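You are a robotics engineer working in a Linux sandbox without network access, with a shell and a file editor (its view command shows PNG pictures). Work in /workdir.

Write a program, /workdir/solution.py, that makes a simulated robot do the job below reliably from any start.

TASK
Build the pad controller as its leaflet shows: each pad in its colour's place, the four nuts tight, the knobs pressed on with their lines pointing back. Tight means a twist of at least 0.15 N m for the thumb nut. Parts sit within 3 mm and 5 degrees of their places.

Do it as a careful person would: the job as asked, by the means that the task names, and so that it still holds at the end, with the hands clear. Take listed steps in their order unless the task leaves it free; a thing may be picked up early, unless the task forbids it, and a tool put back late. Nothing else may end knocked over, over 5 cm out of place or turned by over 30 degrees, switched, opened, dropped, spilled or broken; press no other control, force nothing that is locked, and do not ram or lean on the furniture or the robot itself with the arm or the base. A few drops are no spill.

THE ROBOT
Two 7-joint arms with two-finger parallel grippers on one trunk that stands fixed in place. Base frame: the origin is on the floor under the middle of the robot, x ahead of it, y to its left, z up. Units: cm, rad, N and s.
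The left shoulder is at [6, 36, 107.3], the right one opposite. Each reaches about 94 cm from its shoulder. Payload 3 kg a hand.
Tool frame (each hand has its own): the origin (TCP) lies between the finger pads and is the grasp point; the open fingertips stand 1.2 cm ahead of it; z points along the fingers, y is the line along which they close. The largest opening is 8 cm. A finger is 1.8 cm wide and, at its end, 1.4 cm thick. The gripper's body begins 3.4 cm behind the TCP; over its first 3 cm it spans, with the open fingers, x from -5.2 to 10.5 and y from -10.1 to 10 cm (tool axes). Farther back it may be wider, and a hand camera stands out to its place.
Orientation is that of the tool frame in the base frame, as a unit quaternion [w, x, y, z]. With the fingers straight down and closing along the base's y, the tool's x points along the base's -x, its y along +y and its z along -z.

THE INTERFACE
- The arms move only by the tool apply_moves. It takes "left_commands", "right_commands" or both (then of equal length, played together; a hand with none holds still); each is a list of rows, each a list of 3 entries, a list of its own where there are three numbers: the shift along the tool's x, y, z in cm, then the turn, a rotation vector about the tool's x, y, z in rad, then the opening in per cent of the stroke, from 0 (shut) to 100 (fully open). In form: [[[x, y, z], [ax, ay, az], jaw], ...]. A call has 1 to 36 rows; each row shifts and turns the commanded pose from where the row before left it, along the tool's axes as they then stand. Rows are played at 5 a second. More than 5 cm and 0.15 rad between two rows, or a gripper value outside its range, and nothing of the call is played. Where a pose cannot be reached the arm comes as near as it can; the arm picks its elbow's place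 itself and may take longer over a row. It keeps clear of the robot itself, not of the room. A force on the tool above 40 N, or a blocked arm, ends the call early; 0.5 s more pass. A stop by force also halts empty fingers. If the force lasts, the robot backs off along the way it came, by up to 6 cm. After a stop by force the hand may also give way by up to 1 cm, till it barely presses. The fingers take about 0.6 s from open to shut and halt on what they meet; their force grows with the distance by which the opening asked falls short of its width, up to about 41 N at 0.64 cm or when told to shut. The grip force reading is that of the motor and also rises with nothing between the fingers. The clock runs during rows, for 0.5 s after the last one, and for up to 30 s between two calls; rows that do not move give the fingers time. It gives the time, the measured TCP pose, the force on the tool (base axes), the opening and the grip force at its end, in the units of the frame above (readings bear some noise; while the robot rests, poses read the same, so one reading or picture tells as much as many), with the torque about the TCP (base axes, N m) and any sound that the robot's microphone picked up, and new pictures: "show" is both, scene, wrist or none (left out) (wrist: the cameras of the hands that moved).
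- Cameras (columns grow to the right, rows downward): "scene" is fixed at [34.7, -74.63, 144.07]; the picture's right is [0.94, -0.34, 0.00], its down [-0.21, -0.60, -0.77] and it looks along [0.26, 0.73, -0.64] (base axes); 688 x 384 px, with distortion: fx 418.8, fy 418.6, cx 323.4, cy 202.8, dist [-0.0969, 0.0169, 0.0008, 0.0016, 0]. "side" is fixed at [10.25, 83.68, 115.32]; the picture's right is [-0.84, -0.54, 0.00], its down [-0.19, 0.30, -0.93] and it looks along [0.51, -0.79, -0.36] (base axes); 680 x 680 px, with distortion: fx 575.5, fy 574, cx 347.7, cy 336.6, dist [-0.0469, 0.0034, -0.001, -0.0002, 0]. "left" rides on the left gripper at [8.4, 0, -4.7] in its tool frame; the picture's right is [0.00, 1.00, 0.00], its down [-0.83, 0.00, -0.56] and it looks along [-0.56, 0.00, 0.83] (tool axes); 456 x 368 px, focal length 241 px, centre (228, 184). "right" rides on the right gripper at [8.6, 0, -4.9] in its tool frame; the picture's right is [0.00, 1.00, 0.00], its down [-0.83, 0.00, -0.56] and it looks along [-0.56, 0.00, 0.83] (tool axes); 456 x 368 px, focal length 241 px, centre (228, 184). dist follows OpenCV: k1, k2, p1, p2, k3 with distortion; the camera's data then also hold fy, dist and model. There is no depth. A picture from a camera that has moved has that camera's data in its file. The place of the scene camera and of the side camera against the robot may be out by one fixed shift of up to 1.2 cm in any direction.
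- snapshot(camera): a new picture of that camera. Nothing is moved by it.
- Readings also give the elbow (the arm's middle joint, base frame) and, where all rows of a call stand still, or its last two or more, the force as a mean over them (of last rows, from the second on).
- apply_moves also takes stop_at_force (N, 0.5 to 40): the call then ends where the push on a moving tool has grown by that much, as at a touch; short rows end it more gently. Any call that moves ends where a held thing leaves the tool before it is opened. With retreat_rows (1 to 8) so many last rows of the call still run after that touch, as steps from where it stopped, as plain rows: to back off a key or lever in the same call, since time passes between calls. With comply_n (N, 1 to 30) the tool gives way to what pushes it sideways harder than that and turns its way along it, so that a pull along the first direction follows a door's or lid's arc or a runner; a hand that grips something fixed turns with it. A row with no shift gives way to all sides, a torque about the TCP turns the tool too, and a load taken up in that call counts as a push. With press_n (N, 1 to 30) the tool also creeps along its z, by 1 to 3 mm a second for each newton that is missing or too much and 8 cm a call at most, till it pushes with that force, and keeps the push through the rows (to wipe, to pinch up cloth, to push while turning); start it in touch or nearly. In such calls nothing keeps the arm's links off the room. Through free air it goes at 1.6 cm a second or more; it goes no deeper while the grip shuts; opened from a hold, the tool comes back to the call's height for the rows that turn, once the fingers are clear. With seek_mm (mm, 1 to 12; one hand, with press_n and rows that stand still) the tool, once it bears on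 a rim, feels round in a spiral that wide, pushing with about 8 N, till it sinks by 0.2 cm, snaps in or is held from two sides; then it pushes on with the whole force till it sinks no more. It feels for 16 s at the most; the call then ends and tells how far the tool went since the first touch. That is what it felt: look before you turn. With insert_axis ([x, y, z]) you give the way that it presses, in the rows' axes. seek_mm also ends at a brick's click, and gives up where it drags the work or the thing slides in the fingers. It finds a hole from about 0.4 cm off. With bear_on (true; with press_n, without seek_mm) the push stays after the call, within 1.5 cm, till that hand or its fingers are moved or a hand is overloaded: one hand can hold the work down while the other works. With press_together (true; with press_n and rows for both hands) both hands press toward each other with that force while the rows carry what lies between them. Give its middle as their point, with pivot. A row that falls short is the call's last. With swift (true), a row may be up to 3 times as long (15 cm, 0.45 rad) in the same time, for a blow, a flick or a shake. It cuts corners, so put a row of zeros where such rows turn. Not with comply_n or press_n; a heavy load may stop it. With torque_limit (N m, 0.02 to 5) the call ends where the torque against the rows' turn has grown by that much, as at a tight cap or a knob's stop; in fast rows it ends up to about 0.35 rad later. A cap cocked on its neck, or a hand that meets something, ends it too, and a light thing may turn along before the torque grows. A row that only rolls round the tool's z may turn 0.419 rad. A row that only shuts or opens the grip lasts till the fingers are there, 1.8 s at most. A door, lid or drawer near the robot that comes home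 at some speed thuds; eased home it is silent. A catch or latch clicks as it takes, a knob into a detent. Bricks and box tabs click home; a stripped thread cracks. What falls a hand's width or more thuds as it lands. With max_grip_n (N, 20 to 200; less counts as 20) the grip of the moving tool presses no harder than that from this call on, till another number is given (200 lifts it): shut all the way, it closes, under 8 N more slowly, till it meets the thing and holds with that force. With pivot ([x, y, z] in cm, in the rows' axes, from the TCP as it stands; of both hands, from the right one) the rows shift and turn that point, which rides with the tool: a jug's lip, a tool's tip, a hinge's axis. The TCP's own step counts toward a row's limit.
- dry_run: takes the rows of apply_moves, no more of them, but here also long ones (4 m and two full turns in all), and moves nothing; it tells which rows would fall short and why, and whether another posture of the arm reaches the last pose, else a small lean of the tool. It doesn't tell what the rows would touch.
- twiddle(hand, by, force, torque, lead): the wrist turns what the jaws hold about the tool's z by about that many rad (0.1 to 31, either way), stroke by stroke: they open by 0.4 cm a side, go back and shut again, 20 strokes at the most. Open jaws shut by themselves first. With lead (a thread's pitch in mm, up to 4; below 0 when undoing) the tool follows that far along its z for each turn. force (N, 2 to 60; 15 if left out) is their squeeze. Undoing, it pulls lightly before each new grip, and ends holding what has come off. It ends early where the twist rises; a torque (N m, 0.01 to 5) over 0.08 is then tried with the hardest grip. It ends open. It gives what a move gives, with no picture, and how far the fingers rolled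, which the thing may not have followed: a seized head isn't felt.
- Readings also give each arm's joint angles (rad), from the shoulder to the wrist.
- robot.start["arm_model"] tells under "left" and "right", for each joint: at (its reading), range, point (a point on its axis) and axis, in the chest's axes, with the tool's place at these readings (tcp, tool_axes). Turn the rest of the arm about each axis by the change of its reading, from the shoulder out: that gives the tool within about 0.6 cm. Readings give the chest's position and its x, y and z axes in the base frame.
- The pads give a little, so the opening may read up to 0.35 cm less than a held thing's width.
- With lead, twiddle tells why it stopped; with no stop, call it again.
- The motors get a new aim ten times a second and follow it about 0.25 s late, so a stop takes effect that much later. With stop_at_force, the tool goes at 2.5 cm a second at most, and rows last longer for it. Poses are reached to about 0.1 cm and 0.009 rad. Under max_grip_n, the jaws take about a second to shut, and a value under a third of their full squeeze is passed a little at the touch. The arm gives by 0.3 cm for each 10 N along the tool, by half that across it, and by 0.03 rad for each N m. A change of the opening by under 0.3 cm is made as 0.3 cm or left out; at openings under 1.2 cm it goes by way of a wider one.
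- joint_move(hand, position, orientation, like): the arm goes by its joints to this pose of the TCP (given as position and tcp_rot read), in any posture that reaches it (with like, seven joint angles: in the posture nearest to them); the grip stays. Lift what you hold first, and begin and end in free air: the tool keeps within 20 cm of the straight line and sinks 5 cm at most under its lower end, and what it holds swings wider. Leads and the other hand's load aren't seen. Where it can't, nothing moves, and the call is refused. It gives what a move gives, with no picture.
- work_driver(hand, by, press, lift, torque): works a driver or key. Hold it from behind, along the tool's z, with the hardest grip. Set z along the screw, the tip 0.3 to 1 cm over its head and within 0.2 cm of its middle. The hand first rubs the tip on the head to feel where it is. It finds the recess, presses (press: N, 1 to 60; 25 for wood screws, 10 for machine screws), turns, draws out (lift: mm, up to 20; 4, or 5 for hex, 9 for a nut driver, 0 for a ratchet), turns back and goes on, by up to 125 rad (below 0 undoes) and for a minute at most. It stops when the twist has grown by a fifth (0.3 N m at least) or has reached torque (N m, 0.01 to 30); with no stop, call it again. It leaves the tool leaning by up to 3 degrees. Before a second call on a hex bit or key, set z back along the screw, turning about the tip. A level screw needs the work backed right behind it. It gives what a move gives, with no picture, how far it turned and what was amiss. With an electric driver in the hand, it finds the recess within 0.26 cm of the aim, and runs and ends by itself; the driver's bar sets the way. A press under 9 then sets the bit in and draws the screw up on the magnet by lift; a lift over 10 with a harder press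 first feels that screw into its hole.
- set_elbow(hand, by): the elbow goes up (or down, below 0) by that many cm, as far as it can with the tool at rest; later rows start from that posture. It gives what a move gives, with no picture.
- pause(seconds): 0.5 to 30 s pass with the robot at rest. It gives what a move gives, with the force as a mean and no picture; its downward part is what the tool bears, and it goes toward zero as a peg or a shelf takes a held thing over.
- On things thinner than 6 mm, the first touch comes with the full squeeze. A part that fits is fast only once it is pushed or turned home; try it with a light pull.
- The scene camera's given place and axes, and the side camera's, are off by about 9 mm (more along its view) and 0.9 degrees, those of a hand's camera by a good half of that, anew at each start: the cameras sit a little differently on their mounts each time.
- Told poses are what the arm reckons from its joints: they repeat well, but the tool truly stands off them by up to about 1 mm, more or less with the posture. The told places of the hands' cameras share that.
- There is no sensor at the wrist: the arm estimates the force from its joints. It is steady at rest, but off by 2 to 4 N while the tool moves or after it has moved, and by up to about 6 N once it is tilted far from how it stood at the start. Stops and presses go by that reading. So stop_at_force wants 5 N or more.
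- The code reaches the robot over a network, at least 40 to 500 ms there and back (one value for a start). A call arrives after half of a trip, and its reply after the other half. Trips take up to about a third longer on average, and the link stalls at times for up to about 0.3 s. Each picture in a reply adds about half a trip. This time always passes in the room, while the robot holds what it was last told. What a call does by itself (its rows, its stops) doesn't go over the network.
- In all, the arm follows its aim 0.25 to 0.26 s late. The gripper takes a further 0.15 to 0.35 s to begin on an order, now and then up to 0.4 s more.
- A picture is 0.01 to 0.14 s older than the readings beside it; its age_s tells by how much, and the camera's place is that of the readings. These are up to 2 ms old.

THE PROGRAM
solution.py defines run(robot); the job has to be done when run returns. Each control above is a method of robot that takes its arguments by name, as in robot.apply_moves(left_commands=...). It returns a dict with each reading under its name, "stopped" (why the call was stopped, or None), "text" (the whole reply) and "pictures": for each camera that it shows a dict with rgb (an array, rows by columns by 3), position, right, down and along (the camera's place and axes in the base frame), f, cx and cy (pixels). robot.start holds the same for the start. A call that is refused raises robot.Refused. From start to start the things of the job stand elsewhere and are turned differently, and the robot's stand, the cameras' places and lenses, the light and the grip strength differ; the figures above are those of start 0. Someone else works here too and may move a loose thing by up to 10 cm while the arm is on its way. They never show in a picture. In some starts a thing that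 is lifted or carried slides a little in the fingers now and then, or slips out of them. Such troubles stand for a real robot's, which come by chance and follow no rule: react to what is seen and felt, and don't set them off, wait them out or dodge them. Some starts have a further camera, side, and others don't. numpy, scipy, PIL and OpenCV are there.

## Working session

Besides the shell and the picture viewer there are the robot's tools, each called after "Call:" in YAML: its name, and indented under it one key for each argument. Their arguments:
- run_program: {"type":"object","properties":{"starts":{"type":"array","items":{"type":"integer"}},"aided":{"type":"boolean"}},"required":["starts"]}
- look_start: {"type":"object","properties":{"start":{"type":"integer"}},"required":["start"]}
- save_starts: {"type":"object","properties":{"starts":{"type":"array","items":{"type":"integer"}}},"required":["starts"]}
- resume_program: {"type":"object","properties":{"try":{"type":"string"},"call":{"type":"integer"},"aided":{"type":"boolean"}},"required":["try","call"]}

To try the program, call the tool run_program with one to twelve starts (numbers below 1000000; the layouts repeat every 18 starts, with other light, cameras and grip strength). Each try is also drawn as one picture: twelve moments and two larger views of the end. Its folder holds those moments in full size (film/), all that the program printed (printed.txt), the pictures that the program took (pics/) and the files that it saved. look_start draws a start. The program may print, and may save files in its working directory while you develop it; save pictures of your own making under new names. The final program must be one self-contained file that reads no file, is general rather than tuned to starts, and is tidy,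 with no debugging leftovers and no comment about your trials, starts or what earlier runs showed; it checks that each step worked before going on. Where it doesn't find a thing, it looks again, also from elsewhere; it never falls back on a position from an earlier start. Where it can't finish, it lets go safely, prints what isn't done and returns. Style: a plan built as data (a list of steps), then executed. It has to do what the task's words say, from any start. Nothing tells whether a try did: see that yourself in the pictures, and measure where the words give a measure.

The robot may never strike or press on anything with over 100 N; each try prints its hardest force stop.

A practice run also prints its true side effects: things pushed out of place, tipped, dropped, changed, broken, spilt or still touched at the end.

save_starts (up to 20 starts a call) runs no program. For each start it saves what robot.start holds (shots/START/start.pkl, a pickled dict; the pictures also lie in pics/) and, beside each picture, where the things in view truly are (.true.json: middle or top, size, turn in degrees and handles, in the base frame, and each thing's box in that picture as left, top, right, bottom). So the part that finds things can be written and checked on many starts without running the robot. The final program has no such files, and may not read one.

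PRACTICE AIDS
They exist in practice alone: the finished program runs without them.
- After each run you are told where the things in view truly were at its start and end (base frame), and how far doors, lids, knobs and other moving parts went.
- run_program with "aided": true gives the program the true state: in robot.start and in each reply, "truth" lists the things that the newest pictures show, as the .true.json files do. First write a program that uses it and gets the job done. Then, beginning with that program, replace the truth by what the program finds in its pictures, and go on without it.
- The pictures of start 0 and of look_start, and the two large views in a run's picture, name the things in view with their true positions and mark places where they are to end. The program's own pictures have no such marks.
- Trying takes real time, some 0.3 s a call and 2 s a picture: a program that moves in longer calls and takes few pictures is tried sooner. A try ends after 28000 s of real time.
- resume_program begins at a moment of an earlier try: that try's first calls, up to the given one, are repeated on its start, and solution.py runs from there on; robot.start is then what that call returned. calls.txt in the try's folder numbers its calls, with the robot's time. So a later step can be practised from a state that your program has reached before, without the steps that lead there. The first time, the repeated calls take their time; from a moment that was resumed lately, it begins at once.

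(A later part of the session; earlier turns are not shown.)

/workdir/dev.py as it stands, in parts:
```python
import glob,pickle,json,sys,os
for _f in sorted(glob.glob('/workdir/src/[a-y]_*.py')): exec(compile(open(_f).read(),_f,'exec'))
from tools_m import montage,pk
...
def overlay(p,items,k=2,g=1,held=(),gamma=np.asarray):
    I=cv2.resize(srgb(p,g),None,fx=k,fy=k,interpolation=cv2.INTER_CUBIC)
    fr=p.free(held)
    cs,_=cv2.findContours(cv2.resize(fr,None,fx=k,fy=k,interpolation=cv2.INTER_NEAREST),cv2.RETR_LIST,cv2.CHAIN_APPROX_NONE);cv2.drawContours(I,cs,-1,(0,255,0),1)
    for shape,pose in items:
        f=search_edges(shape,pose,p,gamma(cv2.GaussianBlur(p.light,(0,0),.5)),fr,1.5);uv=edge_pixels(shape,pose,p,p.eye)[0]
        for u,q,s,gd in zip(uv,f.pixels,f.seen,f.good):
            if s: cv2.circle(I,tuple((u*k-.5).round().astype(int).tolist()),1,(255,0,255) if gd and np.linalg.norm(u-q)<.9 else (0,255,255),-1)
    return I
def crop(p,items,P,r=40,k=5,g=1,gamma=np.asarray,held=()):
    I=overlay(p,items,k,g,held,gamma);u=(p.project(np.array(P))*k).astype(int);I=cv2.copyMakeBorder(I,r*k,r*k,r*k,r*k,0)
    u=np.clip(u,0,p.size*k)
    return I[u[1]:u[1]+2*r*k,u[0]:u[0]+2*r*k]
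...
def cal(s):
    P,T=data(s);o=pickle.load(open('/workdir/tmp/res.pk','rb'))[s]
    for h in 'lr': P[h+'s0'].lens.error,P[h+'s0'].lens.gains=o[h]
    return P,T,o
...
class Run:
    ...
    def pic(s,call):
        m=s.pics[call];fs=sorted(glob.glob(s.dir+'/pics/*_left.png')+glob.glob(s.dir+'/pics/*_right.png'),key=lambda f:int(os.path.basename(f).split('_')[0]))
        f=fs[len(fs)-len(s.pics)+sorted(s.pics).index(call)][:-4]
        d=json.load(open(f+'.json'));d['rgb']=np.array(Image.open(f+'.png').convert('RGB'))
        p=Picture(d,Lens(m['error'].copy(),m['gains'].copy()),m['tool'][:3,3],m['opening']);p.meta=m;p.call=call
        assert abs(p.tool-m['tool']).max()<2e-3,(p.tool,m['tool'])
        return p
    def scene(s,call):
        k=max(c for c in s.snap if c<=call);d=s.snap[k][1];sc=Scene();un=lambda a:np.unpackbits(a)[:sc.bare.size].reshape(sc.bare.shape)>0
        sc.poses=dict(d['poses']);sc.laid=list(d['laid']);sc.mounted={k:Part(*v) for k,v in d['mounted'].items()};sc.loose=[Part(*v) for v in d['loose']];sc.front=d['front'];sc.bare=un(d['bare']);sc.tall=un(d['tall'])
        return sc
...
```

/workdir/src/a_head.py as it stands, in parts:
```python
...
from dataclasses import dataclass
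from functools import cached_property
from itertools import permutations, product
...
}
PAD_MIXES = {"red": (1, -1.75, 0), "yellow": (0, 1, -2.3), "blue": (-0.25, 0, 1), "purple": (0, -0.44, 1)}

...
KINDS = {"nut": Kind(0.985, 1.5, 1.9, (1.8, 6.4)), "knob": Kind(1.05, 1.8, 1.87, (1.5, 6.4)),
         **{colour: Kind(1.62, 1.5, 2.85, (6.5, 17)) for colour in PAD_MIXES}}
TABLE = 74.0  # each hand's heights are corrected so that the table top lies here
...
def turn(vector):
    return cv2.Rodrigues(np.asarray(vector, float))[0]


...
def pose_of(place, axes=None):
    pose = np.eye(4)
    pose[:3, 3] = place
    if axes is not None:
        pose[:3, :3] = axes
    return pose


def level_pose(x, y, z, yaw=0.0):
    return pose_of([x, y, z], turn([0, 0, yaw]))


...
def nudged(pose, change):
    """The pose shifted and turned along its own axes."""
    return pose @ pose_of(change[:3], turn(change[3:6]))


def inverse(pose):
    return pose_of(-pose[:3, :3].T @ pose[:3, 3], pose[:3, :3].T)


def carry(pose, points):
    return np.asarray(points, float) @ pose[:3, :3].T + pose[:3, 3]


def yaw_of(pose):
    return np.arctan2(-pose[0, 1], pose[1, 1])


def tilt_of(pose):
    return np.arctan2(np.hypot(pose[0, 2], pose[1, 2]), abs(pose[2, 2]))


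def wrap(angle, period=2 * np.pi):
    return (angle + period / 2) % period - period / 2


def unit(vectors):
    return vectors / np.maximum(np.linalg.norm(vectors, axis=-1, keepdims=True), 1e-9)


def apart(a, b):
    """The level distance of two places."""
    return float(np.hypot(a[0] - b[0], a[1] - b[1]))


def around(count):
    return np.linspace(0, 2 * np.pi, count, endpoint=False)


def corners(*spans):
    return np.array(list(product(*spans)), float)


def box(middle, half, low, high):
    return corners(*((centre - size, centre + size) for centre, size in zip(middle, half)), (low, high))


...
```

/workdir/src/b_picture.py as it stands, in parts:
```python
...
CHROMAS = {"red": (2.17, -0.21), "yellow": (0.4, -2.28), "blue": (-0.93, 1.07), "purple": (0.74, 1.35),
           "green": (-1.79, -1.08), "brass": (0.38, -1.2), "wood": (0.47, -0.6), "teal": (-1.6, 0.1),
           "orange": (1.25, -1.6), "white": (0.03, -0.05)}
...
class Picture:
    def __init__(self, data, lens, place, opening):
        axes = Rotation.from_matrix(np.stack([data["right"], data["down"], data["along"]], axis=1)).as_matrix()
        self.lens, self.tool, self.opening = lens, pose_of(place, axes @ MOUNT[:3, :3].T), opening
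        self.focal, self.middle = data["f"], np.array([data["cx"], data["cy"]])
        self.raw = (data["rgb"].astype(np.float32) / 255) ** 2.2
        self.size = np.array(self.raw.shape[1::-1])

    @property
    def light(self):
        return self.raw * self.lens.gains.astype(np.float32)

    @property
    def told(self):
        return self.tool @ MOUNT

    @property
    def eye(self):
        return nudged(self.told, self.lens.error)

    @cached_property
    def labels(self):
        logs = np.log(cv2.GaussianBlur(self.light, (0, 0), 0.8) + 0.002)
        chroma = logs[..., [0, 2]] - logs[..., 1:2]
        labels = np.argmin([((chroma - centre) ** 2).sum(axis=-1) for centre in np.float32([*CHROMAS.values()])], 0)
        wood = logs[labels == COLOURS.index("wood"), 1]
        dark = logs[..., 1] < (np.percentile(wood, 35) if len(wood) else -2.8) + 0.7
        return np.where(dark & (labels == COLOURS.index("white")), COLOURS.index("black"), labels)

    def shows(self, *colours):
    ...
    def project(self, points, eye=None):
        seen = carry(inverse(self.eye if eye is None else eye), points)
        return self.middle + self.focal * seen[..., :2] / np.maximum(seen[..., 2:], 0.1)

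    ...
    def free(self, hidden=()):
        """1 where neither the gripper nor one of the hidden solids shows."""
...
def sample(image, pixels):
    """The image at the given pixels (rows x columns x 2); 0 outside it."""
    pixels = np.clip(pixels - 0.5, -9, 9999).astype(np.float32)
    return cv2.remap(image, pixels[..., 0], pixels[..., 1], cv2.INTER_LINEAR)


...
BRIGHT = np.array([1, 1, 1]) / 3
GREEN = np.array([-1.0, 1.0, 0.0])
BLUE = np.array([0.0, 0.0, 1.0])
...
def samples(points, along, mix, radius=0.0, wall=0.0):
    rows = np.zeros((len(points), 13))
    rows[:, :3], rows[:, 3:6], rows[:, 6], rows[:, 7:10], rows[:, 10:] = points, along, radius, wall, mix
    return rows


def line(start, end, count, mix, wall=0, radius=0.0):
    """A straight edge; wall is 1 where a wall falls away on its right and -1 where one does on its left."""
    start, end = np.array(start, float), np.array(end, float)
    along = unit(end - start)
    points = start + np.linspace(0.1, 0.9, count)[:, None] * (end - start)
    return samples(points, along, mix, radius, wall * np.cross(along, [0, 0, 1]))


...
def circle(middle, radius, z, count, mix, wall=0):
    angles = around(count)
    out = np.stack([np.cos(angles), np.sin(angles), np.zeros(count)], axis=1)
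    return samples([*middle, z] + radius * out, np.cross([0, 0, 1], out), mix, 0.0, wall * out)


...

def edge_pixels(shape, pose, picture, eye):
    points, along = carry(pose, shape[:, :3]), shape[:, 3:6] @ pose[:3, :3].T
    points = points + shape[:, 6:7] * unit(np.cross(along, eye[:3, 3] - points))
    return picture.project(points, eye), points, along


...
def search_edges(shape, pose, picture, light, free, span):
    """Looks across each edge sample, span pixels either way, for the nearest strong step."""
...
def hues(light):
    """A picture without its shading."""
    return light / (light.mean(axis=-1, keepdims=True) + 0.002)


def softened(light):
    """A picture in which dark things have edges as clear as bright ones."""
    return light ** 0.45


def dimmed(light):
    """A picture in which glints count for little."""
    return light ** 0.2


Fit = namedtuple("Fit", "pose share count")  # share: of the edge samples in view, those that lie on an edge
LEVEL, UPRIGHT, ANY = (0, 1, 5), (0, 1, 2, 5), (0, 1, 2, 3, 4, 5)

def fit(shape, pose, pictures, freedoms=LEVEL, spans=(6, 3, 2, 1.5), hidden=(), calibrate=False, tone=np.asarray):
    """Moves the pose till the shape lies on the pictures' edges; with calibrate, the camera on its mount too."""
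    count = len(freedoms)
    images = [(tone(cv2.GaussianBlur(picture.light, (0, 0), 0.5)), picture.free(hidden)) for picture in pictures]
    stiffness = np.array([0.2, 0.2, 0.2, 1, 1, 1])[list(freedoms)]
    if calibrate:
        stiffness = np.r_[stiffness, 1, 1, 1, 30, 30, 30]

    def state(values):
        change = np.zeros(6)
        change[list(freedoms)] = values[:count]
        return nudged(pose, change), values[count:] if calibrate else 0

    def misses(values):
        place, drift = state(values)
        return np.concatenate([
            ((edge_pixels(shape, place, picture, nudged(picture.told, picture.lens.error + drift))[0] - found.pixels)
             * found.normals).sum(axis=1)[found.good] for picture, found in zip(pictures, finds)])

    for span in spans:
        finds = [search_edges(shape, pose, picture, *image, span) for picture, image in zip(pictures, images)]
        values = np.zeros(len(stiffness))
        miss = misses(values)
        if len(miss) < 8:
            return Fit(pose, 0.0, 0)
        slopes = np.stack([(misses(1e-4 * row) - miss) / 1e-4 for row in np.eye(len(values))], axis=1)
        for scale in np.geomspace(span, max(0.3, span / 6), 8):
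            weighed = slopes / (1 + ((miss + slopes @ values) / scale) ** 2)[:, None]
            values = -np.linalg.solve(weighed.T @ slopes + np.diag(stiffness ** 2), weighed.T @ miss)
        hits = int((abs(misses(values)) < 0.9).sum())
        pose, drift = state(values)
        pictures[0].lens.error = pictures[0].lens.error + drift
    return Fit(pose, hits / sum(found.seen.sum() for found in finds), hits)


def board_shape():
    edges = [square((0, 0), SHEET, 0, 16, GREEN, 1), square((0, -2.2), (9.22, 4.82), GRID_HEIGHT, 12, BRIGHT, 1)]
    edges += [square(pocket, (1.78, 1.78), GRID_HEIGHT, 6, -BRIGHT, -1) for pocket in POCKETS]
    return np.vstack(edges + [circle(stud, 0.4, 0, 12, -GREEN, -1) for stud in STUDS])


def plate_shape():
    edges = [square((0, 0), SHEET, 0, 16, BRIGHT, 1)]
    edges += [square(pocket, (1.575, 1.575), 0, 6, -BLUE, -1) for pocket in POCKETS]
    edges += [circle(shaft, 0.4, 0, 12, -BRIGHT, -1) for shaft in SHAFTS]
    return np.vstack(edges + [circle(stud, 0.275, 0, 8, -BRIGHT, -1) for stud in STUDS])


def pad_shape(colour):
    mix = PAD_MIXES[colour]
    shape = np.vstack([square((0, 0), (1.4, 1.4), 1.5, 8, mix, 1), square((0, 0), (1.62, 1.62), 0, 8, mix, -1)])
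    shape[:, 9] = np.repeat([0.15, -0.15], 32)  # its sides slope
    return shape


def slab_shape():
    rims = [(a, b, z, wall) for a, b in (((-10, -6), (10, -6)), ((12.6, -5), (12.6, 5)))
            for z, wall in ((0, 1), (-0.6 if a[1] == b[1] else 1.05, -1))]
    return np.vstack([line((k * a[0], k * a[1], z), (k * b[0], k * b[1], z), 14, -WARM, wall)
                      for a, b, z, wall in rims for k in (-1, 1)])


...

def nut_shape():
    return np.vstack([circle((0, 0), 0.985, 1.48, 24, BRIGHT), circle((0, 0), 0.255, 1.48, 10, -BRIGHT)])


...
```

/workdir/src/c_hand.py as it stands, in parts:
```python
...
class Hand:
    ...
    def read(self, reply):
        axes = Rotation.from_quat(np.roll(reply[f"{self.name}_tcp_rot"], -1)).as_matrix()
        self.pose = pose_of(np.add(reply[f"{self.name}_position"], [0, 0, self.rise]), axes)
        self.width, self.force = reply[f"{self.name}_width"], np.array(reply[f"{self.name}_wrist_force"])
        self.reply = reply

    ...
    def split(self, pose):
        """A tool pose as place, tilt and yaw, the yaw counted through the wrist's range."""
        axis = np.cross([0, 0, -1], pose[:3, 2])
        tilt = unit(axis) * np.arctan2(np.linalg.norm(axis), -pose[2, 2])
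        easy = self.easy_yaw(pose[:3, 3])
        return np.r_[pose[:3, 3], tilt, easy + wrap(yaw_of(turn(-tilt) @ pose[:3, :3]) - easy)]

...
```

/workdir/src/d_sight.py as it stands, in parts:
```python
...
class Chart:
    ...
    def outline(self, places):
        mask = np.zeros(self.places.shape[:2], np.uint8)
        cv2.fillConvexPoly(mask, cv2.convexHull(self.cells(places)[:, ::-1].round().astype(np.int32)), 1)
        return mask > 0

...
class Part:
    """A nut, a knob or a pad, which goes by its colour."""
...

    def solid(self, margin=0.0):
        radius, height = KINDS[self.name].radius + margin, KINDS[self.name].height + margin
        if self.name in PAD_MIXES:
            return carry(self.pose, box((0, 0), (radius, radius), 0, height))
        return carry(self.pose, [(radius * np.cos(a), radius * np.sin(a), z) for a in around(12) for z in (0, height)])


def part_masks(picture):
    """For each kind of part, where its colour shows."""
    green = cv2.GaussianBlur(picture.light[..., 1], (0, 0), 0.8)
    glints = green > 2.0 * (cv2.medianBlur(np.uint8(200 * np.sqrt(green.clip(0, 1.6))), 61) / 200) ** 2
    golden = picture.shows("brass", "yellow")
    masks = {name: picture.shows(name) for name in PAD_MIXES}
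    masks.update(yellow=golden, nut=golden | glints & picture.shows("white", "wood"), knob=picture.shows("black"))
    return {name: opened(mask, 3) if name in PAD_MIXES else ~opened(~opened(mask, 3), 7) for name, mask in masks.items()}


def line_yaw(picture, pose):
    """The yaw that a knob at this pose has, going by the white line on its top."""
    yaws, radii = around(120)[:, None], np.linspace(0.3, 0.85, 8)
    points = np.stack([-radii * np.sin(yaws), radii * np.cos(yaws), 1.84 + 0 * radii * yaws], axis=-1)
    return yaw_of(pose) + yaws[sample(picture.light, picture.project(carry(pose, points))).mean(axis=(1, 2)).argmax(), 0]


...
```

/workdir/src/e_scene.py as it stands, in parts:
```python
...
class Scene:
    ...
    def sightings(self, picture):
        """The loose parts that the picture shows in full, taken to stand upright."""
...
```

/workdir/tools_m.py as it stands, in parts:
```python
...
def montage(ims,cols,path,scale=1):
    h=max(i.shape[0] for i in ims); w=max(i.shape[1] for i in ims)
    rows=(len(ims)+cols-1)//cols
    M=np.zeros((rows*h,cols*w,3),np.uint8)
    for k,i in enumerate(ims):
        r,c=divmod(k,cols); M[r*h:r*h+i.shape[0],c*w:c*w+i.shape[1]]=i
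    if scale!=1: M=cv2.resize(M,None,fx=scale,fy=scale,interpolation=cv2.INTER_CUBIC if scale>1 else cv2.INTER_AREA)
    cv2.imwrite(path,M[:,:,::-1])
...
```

View /workdir/runs/021_start3/pics/000_side.png

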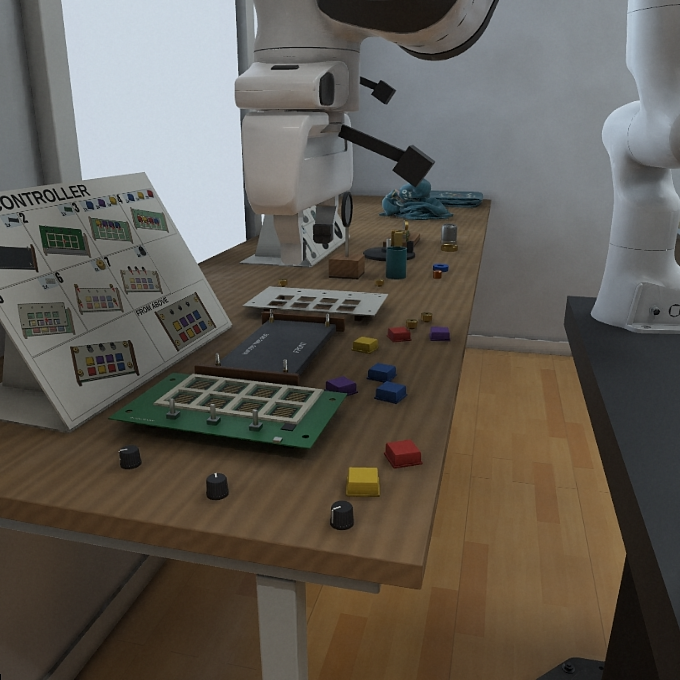

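```bash
cd /workdir; cp -r src tmp/src_v1; python - <<'EOF'
import re
def sub(f,a,b,n=1):
    s=open(f).read();assert s.count(a)>=1,(f,a);open(f,'w').write(s.replace(a,b) if n==0 else s.replace(a,b,n))
def cut(f,a,b,new):
    s=open(f).read();i=s.index(a);j=len(s) if b is None else s.index(b,i);open(f,'w').write(s[:i]+new+s[j:])
A,B,C,D,E,F,G=['src/'+x for x in 'a_head.py b_picture.py c_hand.py d_sight.py e_scene.py f_moves.py g_job.py'.split()]
sub(A,'''def inverse(pose):''','''def swung(pose, change):
    """The pose shifted along, and turned in its place about, the room's axes."""
    return pose_of(pose[:3, 3] + change[:3], turn(change[3:6]) @ pose[:3, :3])


def inverse(pose):''')
sub(A,'''    return np.arctan2(np.hypot(pose[0, 2], pose[1, 2]), abs(pose[2, 2]))''','''    return np.arctan2(np.hypot(pose[0, 2], pose[1, 2]), pose[2, 2])''')
sub(A,'''MOUNT = ''','''def drum(*rings):
    """The corners of a round solid, given by radii and their heights."""
    return np.array([(radius * np.cos(angle), radius * np.sin(angle), z) for radius, z in rings for angle in around(24)])


BODIES = {  # the small parts as convex pieces
    "nut": [drum((0.985, 0.4), (0.985, 1.48)), drum((0.45, 0), (0.45, 0.4))], "knob": [drum((1.06, 0), (0.96, 1.78))],
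    **dict.fromkeys(PAD_MIXES, [np.vstack([box((0, 0), (1.61, 1.61), 0, 0.1), box((0, 0), (1.4, 1.4), 1.4, 1.5)])]),
}
MOUNT = ''')
sub(B,'''def edge_pixels(''','''def outline(pieces, mix, pose, picture):
    """The edge that convex pieces at this pose have against their background in the picture."""
    shadows = [np.float32(picture.project(carry(pose, piece))) for piece in pieces]
    rows = []
    for piece, shadow in zip(pieces, shadows):
        ring = piece[cv2.convexHull(shadow, clockwise=True, returnPoints=False)[:, 0]]
        steps = np.roll(ring, -1, axis=0) - ring
        ends = np.cumsum(np.linalg.norm(steps, axis=1))
        ways = np.arange(0.1, ends[-1], 0.22)
        sides = np.searchsorted(ends, ways)
        along = unit(steps[sides])
        points = (ring + steps)[sides] - (ends[sides] - ways)[:, None] * along
        others = [cv2.convexHull(other) for other in shadows if other is not shadow]
        shown = [all(cv2.pointPolygonTest(other, tuple(pixel), False) < 0 for other in others)
                 for pixel in picture.project(carry(pose, points))]
        rows.append(samples(points, along, mix)[shown])
    return np.vstack(rows)


def edge_pixels(''')
sub(B,'''def dimmed(light):''','''def gilded(light):
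    """A picture in which brass has the least blue, however it is lit."""
    return np.dstack([softened(light[..., :2]), hues(light)[..., 2]])


def dimmed(light):''')
cut(B,'def fit(shape','def board_shape','''def fit(shape, pose, pictures, freedoms=LEVEL, spans=(6, 3, 2, 1.5), hidden=(), calibrate=False, tone=np.asarray):
    """Moves the pose till the shape lies on the pictures' edges; with calibrate, the camera on its mount too.

    The shape is a table of edge samples, or a function that gives one for a pose and a picture.
    """
    count = len(freedoms)
    images = [(picture.toned(tone), picture.free(hidden)) for picture in pictures]
    stiffness = np.array([0.2, 0.2, 0.2, 1, 1, 1])[list(freedoms)]
    if calibrate:
        stiffness = np.r_[stiffness, 1, 1, 1, 30, 30, 30]

    def state(values):
        change = np.zeros(6)
        change[list(freedoms)] = values[:count]
        return swung(pose, change), values[count:] if calibrate else 0

    def misses(values):
        place, drift = state(values)
        return np.concatenate([
            ((edge_pixels(edges, place, picture, nudged(picture.told, picture.lens.error + drift))[0] - found.pixels)
             * found.normals).sum(axis=1)[found.good] for edges, picture, found in zip(shapes, pictures, finds)])

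    for span in spans:
        shapes = [shape(pose, picture) if callable(shape) else shape for picture in pictures]
        finds = [search_edges(edges, pose, picture, *image, span)
                 for edges, picture, image in zip(shapes, pictures, images)]
        values = np.zeros(len(stiffness))
        miss = misses(values)
        if len(miss) < 8:
            return Fit(pose, 0.0, 0)
        slopes = np.stack([(misses(1e-4 * row) - miss) / 1e-4 for row in np.eye(len(values))], axis=1)
        for scale in np.geomspace(span, max(0.3, span / 6), 8):
            weighed = slopes / (1 + ((miss + slopes @ values) / scale) ** 2)[:, None]
            values = -np.linalg.solve(weighed.T @ slopes + np.diag(stiffness ** 2), weighed.T @ miss)
        hits = int((abs(misses(values)) < 0.9).sum())
        pose, drift = state(values)
        pictures[0].lens.error = pictures[0].lens.error + drift
    return Fit(pose, hits / sum(found.seen.sum() for found in finds), hits)


''')
sub(B,'''        self.size = np.array(self.raw.shape[1::-1])
''','''        self.tones = {}
''')
sub(B,'''    @cached_property
    def labels(self):''','''    def toned(self, tone):
        if tone not in self.tones:
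            self.tones[tone] = tone(cv2.GaussianBlur(self.light, (0, 0), 0.5))
        return self.tones[tone]

    @cached_property
    def labels(self):''')
cut(B,'def pad_shape','def slab_shape','')
cut(B,'def nut_shape',None,'''SHAPES = {"base": slab_shape(), "board": board_shape(), "plate": plate_shape()}

Looks = namedtuple("Looks", "tone mix top foot")  # of a small part; top and foot: the edges on those faces
LOOKS = {
    "nut": Looks(gilded, -BLUE, [circle((0, 0), 0.255, 1.48, 10, -RED)], [circle((0, 0), 0.255, 0, 10, -RED)]),
    "knob": Looks(softened, -BRIGHT, [line((0.095, 0.2, 1.84), (0.095, 0.95, 1.84), 6, BRIGHT),
                                      line((-0.095, 0.95, 1.84), (-0.095, 0.2, 1.84), 6, BRIGHT)], []),
    **{colour: Looks(np.asarray, mix, [], []) for colour, mix in PAD_MIXES.items()},
}


def part_shape(name, pose, picture):
    looks, rise = LOOKS[name], unit(carry(inverse(pose), picture.eye[:3, 3]) - [0, 0, 1])[2]
    marks = looks.top if rise > 0.3 else looks.foot if rise < -0.3 else []
    return np.vstack([outline(BODIES[name], looks.mix, pose, picture), *marks])


''')
sub(B,'''GREEN = np''','''RED = np.array([1.0, 0.0, 0.0])
GREEN = np''')
sub(A,'from functools import cached_property','from functools import cached_property, partial')
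cut(D,'    def solid(self, margin','def part_masks','''    def solid(self, margin=0.0):
        points = np.vstack(BODIES[self.name])
        return carry(self.pose, points + margin * 1.4 * unit(points - points.mean(axis=0)))


''')
cut(D,'def line_yaw',None,'''def lined_up(pose, pictures):
    """A knob's pose, turned about its axis to suit the white line on its top."""
    spins, radii = around(120)[:, None], np.linspace(0.3, 0.85, 8)
    points = carry(pose, np.stack([-radii * np.sin(spins), radii * np.cos(spins), 1.84 + 0 * radii * spins], axis=-1))
    brightness = sum(max(0, carry(inverse(pose), picture.eye[:3, 3])[2])
                     * sample(picture.toned(softened), picture.project(points)).mean(axis=(1, 2)) for picture in pictures)
    return nudged(pose, [0, 0, 0, 0, 0, spins[brightness.argmax(), 0]])


def fit_part(part, pictures, spans=(6, 4, 3, 2, 1.5), freedoms=LEVEL):
    shape, pose, tone = partial(part_shape, part.name), part.pose, LOOKS[part.name].tone
    if part.name == "knob":
        body = partial(outline, BODIES["knob"], -BRIGHT)
        pose, spans = lined_up(fit(body, pose, pictures, freedoms, spans, tone=tone).pose, pictures), (2, 1.5)
    return fit(shape, pose, pictures, freedoms, spans, tone=tone)


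def fit_any_way(part, pictures):
    """Finds how a part lies, from pictures that show it from several sides."""
    spots = part.place + corners(*[np.arange(-3, 3.1, 0.25)] * 3)
    votes = sum(sample(np.uint8(part_masks(picture)[part.name]) * picture.free(), picture.project(spots)[None])[0]
                for picture in pictures)
    inside = spots[(votes == votes.max()) & (spots[:, 2] > TABLE)]
    if votes.max() < 2 or not len(inside):
        return Fit(part.pose, 0.0, 0)
    middle = inside[np.linalg.norm(inside - np.median(inside, axis=0), axis=1).argmin()]
    middle = inside[np.linalg.norm(inside - middle, axis=1) < 2 * KINDS[part.name].radius].mean(axis=0)
    lies = [(tilt, yaw) for tilt in (0.64, np.pi / 2, np.pi - 0.64) for yaw in around(8)]
    lies += [(tilt, yaw) for tilt in (0, np.pi) for yaw in (0, 0.52, 1.05)]
    starts = [level_pose(*middle, yaw) @ pose_of([0, 0, 0], turn([tilt, 0, 0]))
              @ pose_of([0, 0, -KINDS[part.name].height / 2]) for tilt, yaw in lies]
    fits = [fit_part(Part(part.name, start), pictures, (6, 5, 4, 3, 2, 1.5), ANY) for start in starts]
    return max(fits, key=lambda found: found.count * (2 - 1 / max(found.share, 0.1)) + 2 * (tilt_of(found.pose) < 0.2))


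''')
s=open('dev.py').read()
s=s.replace("    for shape,pose in items:\n","    for shape,pose in items:\n        if callable(shape): shape=shape(pose,p)\n").replace("u=np.clip(u,0,p.size*k)","u=np.clip(u,0,np.array(p.raw.shape[1::-1])*k)")
s+='''
def pcrop(p,part,r=28,k=5,g=1.5): return crop(p,[(partial(part_shape,part.name),part.pose)],part.place,r,k,g,LOOKS[part.name].tone)
'''
open('dev.py','w').write(s)
EOF
cat > t5.py <<'EOF'
from dev import *
out=[]
for n,cs in (('021_start3',(40,43,114)),('021_start4',(41,44,70,90))):
    R=Run(n);sc=R.scene(40)
    for c in cs:
        p=R.pic(c);S=list(sc.sightings(p))
        print([(q.name,q.doubts,round(float(fit_part(q,[p],(2,1.5)).share),2)) for q in S])
        out+=[pcrop(p,q,24,4) for q in S if q.name in('nut','knob') or c in(41,114)]
montage(out[:16],8,'tmp/m1.png',1)
EOF
python t5.py; sed -n 1,40p t4.py
```

```text
[('red', 0, 0.7), ('yellow', 0, 0.78), ('blue', 1, 0.67), ('blue', 1, 0.56), ('purple', 0, 0.68), ('knob', 1, 0.26)]
[('red', 0, 0.75), ('yellow', 1, 0.53), ('blue', 0, 0.84), ('blue', 0, 0.81), ('purple', 0, 0.84), ('purple', 1, 0.64), ('nut', 1, 0.1), ('nut', 1, 0.27)]
[('blue', 0, 0.75), ('blue', 0, 0.87), ('purple', 0, 0.8)]
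[('red', 1, 0.44), ('yellow', 0, 0.96), ('blue', 0, 0.88), ('purple', 0, 0.74), ('nut', 0, 0.62)]
[('red', 0, 0.81), ('yellow', 1, 0.53), ('blue', 0, 0.67), ('purple', 0, 0.74), ('purple', 0, 0.64), ('nut', 0, 0.75)]
[('red', 0, 0.75), ('yellow', 0, 0.93)]
[('red', 0, 0.94), ('yellow', 0, 0.91), ('blue', 1, 0.63), ('blue', 1, 0.65), ('purple', 1, 0.55), ('purple', 0, 0.67), ('knob', 1, 0.19)]
from dev import *
from collections import defaultdict
st=defaultdict(list)
for s in range(18,36):
    P,T,o=cal(s)
    S=Scene();S.poses={n:o[n] for n in ('base','board','plate')};fl=[]
    for tag,p in P.items():
        if not(tag[1]=='s' or tag[2]=='0'): continue
        for q in S.sightings(p):
            f=fit_part(q,[p],(4,3,2,1.5))
            d,i=min([(apart(t['centre'],q.place),i) for i,t in enumerate(T) if q.name in t['name']],default=(99,0))
            k=q.name if q.name not in PAD_MIXES else 'pad'
            if d<1.2:
                per=np.pi/2 if k=='pad' else 2*np.pi
                st[k].append((f.share,apart(T[i]['centre'],f.pose[:3,3]),abs(np.degrees(wrap(yaw_of(f.pose)-np.radians(T[i]['yaw']),per))),q.doubts))
            elif not(k=='knob' and q.place[1]>14 and S.ground(q.place)==TABLE): fl.append(f'{q.name[:3]}({q.place[0]:.0f},{q.place[1]:.0f}){f.share:.1f}'+'?'*q.doubts)
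    print(s%18,*[x for x in fl if float(x.split(')')[1][:3])>=.5],len(fl))
for k,v in st.items(): print(k,len(v));print(np.percentile(v,[0,3,10,50,90,97,100],axis=0).round(2).T)
```

View /workdir/tmp/m1.png

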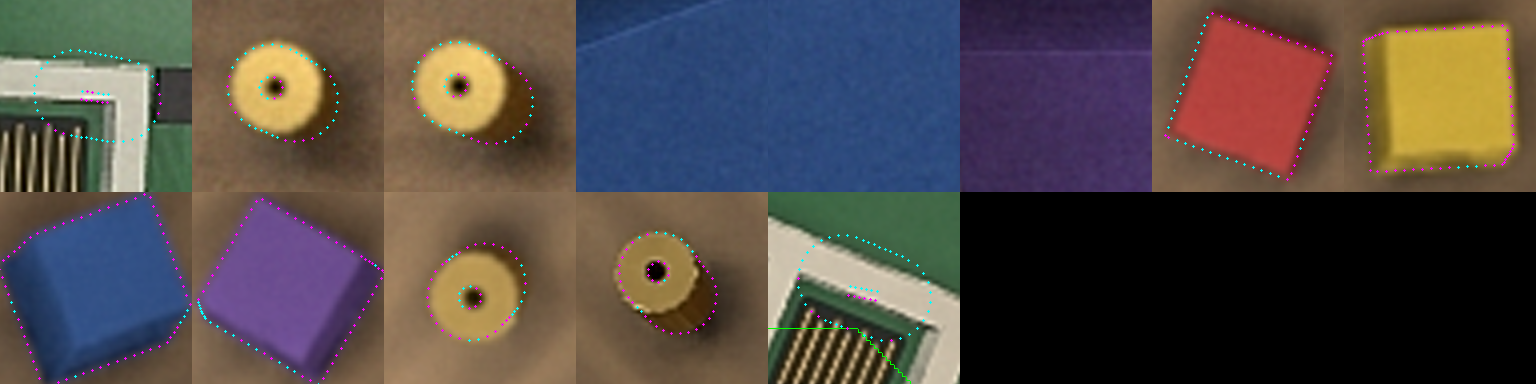

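```bash
cd /workdir; cat > t6.py <<'EOF'
from dev import *
from collections import defaultdict
D=[]
def items(p,T):
    for t in T:
        n=[k for k in KINDS if k in t['name']]
        if not n: continue
        q=Part(n[0],level_pose(*t['centre'][:2],74,np.radians(t['yaw'])));u=p.project(q.solid(.3))
        if sample(p.free(),u[None]).all() and np.linalg.norm(q.place-p.eye[:3,3])<42: D.append((p,q))
for s in range(18,36,2):
    P,T,o=cal(s)
    for tag,p in P.items():
        if tag[1]=='s' or tag[2]=='0': items(p,T)
for n,cs in (('021_start3',(40,43,46,49,114)),('021_start4',(41,44,47,50,70,90,93))):
    R=Run(n)
    for c in cs: p=R.pic(c);items(p,p.meta['truth'])
rng=np.random.default_rng(0)
def test(label,kinds,shape,tone,fr=LEVEL):
    v=[]
    for p,q in D:
        if q.name not in kinds: continue
        f=fit(shape(q.name),swung(q.pose,np.r_[rng.normal(0,.15,2),0,0,0,rng.normal(0,.05)]),[p],fr,(4,3,2,1.5),tone=tone)
        r=unit(p.eye[:3,3]-q.place)[2]
        v.append((f.share,apart(f.pose[:3,3],q.pose[:3,3]),abs(np.degrees(wrap(yaw_of(f.pose)-yaw_of(q.pose)))),r))
    v=np.array(v);print(f'{label:22s}',len(v),'share',np.percentile(v[:,0],[0,3,10,50]).round(2),'top',np.percentile(v[v[:,3]>.985,0],[0,50]).round(2),'err',np.percentile(v[:,1],[50,90,100]).round(2),'yaw',np.percentile(v[:,2],[50,90,100]).round(1))
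if __name__=='__main__':
  for c in PAD_MIXES:
    for tone in (np.asarray,softened,dimmed,hues):
        m=np.array(PAD_MIXES[c],float)
        if tone in(softened,dimmed):
            w=tone(np.exp(np.array([.47,0,-.6])));o=tone(np.exp(np.array([CHROMAS[c][0],0,CHROMAS[c][1]])));m=o/np.linalg.norm(o);m=m-w*(m@w)/(w@w);m=2*m/np.linalg.norm(m)
        test(c+' '+tone.__name__,[c],lambda n:partial(outline,BODIES[n],m),tone)
  test('nut circles',['nut'],lambda n:np.vstack([circle((0,0),.985,1.48,24,BRIGHT),circle((0,0),.255,1.48,10,-BRIGHT)]),np.asarray,(0,1))
  test('nut gilded',['nut'],lambda n:partial(part_shape,n),gilded,(0,1))
  test('knob',['knob'],lambda n:partial(part_shape,n),softened)
EOF
python t6.py
```

```text
red asarray            46 share [0.51 0.54 0.62 0.77] top [0.51 0.69] err [0.08 0.18 0.28] yaw [0.6 1.2 1.7]
red softened           46 share [0.91 0.94 0.95 1.  ] top [0.95 1.  ] err [0.09 0.16 0.28] yaw [0.4 0.9 1. ]
red dimmed             46 share [0.83 0.88 0.93 0.99] top [0.96 1.  ] err [0.1  0.19 0.28] yaw [0.5 1.  1.8]
red hues               46 share [0.8  0.81 0.85 0.94] top [0.8  0.87] err [0.1  0.19 0.25] yaw [0.6 1.1 2.6]
yellow asarray         47 share [0.47 0.53 0.6  0.84] top [0.47 0.6 ] err [0.1  0.19 0.32] yaw [0.6 1.3 1.6]
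yellow softened        47 share [0.77 0.78 0.8  0.93] top [0.79 0.94] err [0.11 0.23 0.38] yaw [0.8 3.4 8.9]
yellow dimmed          47 share [0.47 0.54 0.66 0.82] top [0.47 0.75] err [0.2  0.36 0.44] yaw [1.1 4.  7.2]
yellow hues            47 share [0.39 0.48 0.5  0.71] top [0.39 0.67] err [0.22 0.38 0.49] yaw [ 1.6  9.6 15.6]
blue asarray           50 share [0.44 0.48 0.53 0.7 ] top [0.47 0.57] err [0.12 0.26 0.56] yaw [2.2 5.  6.2]
blue softened          50 share [0.67 0.71 0.77 0.95] top [0.89 1.  ] err [0.09 0.17 0.24] yaw [0.6 1.8 2.3]
blue dimmed            50 share [0.88 0.9  0.91 0.99] top [0.93 1.  ] err [0.09 0.18 0.23] yaw [0.5 1.3 1.8]
blue hues              50 share [0.87 0.89 0.93 0.99] top [0.96 1.  ] err [0.09 0.17 0.22] yaw [0.4 1.2 2.2]
purple asarray         52 share [0.49 0.52 0.55 0.7 ] top [0.52 0.6 ] err [0.12 0.24 0.45] yaw [1.2 2.9 7. ]
purple softened        52 share [0.59 0.76 0.79 0.94] top [0.78 0.96] err [0.1 0.2 0.3] yaw [0.5 1.3 2.8]
purple dimmed          52 share [0.77 0.89 0.93 1.  ] top [1. 1.] err [0.09 0.17 0.27] yaw [0.4 1.2 2. ]
purple hues            52 share [0.75 0.88 0.9  0.99] top [0.97 1.  ] err [0.09 0.18 0.28] yaw [0.4 1.3 1.9]
nut circles            76 share [0.68 0.75 0.85 1.  ] top [0.82 1.  ] err [0.09 0.15 0.26] yaw [1.8 4.4 7.6]
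nut gilded             76 share [0.35 0.41 0.46 0.7 ] top [0.44 0.77] err [0.13 0.26 0.33] yaw [1.7 4.6 8.6]
knob                   45 share [0.76 0.8  0.81 0.93] top [0.76 0.95] err [0.1  0.2  0.24] yaw [1.5 4.6 9.1]
```

```bash
cd /workdir; cat > t7.py <<'EOF'
from t6 import *
for c,tone,ms in (('red',softened,[(1,-1.25,0),(1,-1.4,0)]),('yellow',softened,[(0,1,-1.2),(0,1,-1.35),(-.3,1,-.8),(-.5,1,-.45)]),('blue',dimmed,[(-.8,0,1),(-.9,0,1)]),('purple',dimmed,[(0,-.9,1),(0,-1,1)])):
    for m in ms: test(f'{c} {m}',[c],lambda n:partial(outline,BODIES[n],2*np.array(m)),tone)
for m in [(0,1,-1.2),(0,1,-1.35),(.3,.6,-1.3),(.6,0,-1)]:
    test(f'nut {m}',['nut'],lambda n:partial(outline,BODIES[n],2*np.array(m)),softened,(0,1))
EOF
python t7.py
```

```text
red (1, -1.25, 0)      46 share [0.93 0.93 0.95 1.  ] top [0.98 1.  ] err [0.09 0.17 0.28] yaw [0.4 0.9 1.1]
red (1, -1.4, 0)       46 share [0.97 0.98 0.99 1.  ] top [0.98 1.  ] err [0.09 0.16 0.28] yaw [0.4 0.8 1.2]
yellow (0, 1, -1.2)    47 share [0.75 0.8  0.83 0.96] top [0.9  0.96] err [0.09 0.21 0.29] yaw [0.6 1.9 4.4]
yellow (0, 1, -1.35)   47 share [0.73 0.79 0.85 0.94] top [0.86 0.97] err [0.13 0.24 0.36] yaw [0.7 2.4 7.2]
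yellow (-0.3, 1, -0.8) 47 share [0.78 0.79 0.83 0.96] top [0.85 0.95] err [0.1  0.2  0.26] yaw [0.6 1.9 2.9]
yellow (-0.5, 1, -0.45) 47 share [0.78 0.79 0.84 0.96] top [0.78 0.9 ] err [0.09 0.19 0.23] yaw [0.5 1.2 1.7]
blue (-0.8, 0, 1)      50 share [0.88 0.89 0.91 0.99] top [0.92 1.  ] err [0.09 0.18 0.23] yaw [0.5 1.2 1.9]
blue (-0.9, 0, 1)      50 share [0.88 0.89 0.93 1.  ] top [0.98 1.  ] err [0.09 0.17 0.23] yaw [0.5 1.2 1.6]
purple (0, -0.9, 1)    52 share [0.75 0.91 0.93 1.  ] top [1. 1.] err [0.09 0.18 0.27] yaw [0.5 1.2 2.3]
purple (0, -1, 1)      52 share [0.71 0.86 0.93 1.  ] top [0.98 1.  ] err [0.09 0.18 0.27] yaw [0.4 1.1 2.3]
nut (0, 1, -1.2)       76 share [0.34 0.56 0.74 0.92] top [0.79 0.97] err [0.11 0.2  0.33] yaw [1.9 5.3 8.1]
nut (0, 1, -1.35)      76 share [0.34 0.44 0.64 0.87] top [0.79 0.92] err [0.15 0.23 0.3 ] yaw [2.  4.3 8.9]
nut (0.3, 0.6, -1.3)   76 share [0.34 0.38 0.64 0.86] top [0.82 0.92] err [0.15 0.24 0.33] yaw [3.1 5.3 6.4]
nut (0.6, 0, -1)       76 share [0.34 0.37 0.51 0.76] top [0.76 0.87] err [0.17 0.25 0.36] yaw [2.  4.8 6.9]
```

```bash
cd /workdir; cat > ed.py <<'EOF'
def sub(f,a,b,n=1):
    s=open(f).read();assert s.count(a)>=1,(f,a);open(f,'w').write(s.replace(a,b) if n==0 else s.replace(a,b,n))
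def cut(f,a,b,new):
    s=open(f).read();i=s.index(a);j=len(s) if b is None else s.index(b,i+1);open(f,'w').write(s[:i]+new+s[j:])
A,B,C,D,E,F,G=['/workdir/src/'+x for x in 'a_head.py b_picture.py c_hand.py d_sight.py e_scene.py f_moves.py g_job.py'.split()]
EOF
python - <<'EOF'
from ed import *
import glob
sub(A,'PAD_MIXES = {"red": (1, -1.75, 0), "yellow": (0, 1, -2.3), "blue": (-0.25, 0, 1), "purple": (0, -0.44, 1)}','PADS = ("red", "yellow", "blue", "purple")')
cut(B,'def gilded','def dimmed','')
sub(B,'RED = np.array([1.0, 0.0, 0.0])\n','')
cut(B,'LOOKS = {','def part_shape','''LOOKS = {
    "nut": Looks(softened, (0, 2, -2.4), [circle((0, 0), 0.255, 1.48, 12, -BRIGHT), circle((0, 0), 0.985, 1.48, 24, BRIGHT, -1)],
                 [circle((0, 0), 0.255, 0, 12, -BRIGHT), circle((0, 0), 0.985, 0.4, 24, BRIGHT, -1) * MIRROR]),
    "knob": Looks(softened, -BRIGHT, [line((0.095, 0.2, 1.84), (0.095, 0.95, 1.84), 6, BRIGHT),
                                      line((-0.095, 0.95, 1.84), (-0.095, 0.2, 1.84), 6, BRIGHT)], []),
    "red": Looks(softened, (2, -2.8, 0), [], []), "yellow": Looks(softened, (-0.8, 2, -1.25), [], []),
    "blue": Looks(dimmed, (-1.8, 0, 2), [], []), "purple": Looks(dimmed, (0, -1.9, 2), [], []),
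}


'''.replace('[circle((0, 0), 0.255, 0, 12, -BRIGHT), circle((0, 0), 0.985, 0.4, 24, BRIGHT, -1) * MIRROR]','[circle((0, 0), 0.255, 0, 12, BRIGHT), circle((0, 0), 0.985, 0.4, 24, -BRIGHT, -1)]'))
for f in (A,B,C,D,E,F,G):
    s=open(f).read();open(f,'w').write(s.replace('PAD_MIXES','PADS'))
EOF
sed -i 's/PAD_MIXES/PADS/g' t4.py t6.py; cat > t7.py <<'EOF'
from t6 import *
test('nut',['nut'],lambda n:partial(part_shape,n),softened)
EOF
python t7.py; python t4.py
```

```text
nut                    76 share [0.46 0.53 0.65 0.93] top [0.82 0.97] err [0.1  0.16 0.21] yaw [ 16.6  52.5 109.6]
0 blu(55,-57)0.5?? 9
1 10
2 12
3 7
4 blu(60,-62)0.5?? 10
5 blu(60,-57)0.5?? 20
6 blu(60,-62)0.5?? 12
7 blu(59,-62)0.5?? 12
8 14
9 kno(58,20)0.5? blu(55,-72)0.5?? 11
10 kno(60,31)0.5? 11
11 blu(55,-72)0.5?? 16
12 10
13 13
14 13
15 kno(79,17)0.5? 11
16 14
17 blu(59,-72)0.5?? 13
pad 432
[[0.78 0.87 0.93 1.   1.   1.   1.  ]
 [0.   0.02 0.04 0.11 0.19 0.23 0.34]
 [0.   0.03 0.11 0.51 1.23 1.69 3.17]
 [0.   0.   0.   0.   0.   0.   0.  ]]
knob 121
[[ 0.65  0.74  0.79  0.93  1.    1.    1.  ]
 [ 0.    0.02  0.04  0.09  0.21  0.25  0.38]
 [ 0.02  0.17  0.34  2.14  6.43 11.27 26.79]
 [ 0.    0.    0.    0.    0.    0.    0.  ]]
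nut 226
[[  0.39   0.53   0.61   0.89   1.     1.     1.  ]
 [  0.01   0.02   0.05   0.11   0.2    0.27   0.35]
 [  0.08   4.94  17.9   81.34 159.03 173.57 179.47]
 [  0.     0.     0.     0.     0.     1.     1.  ]]
```

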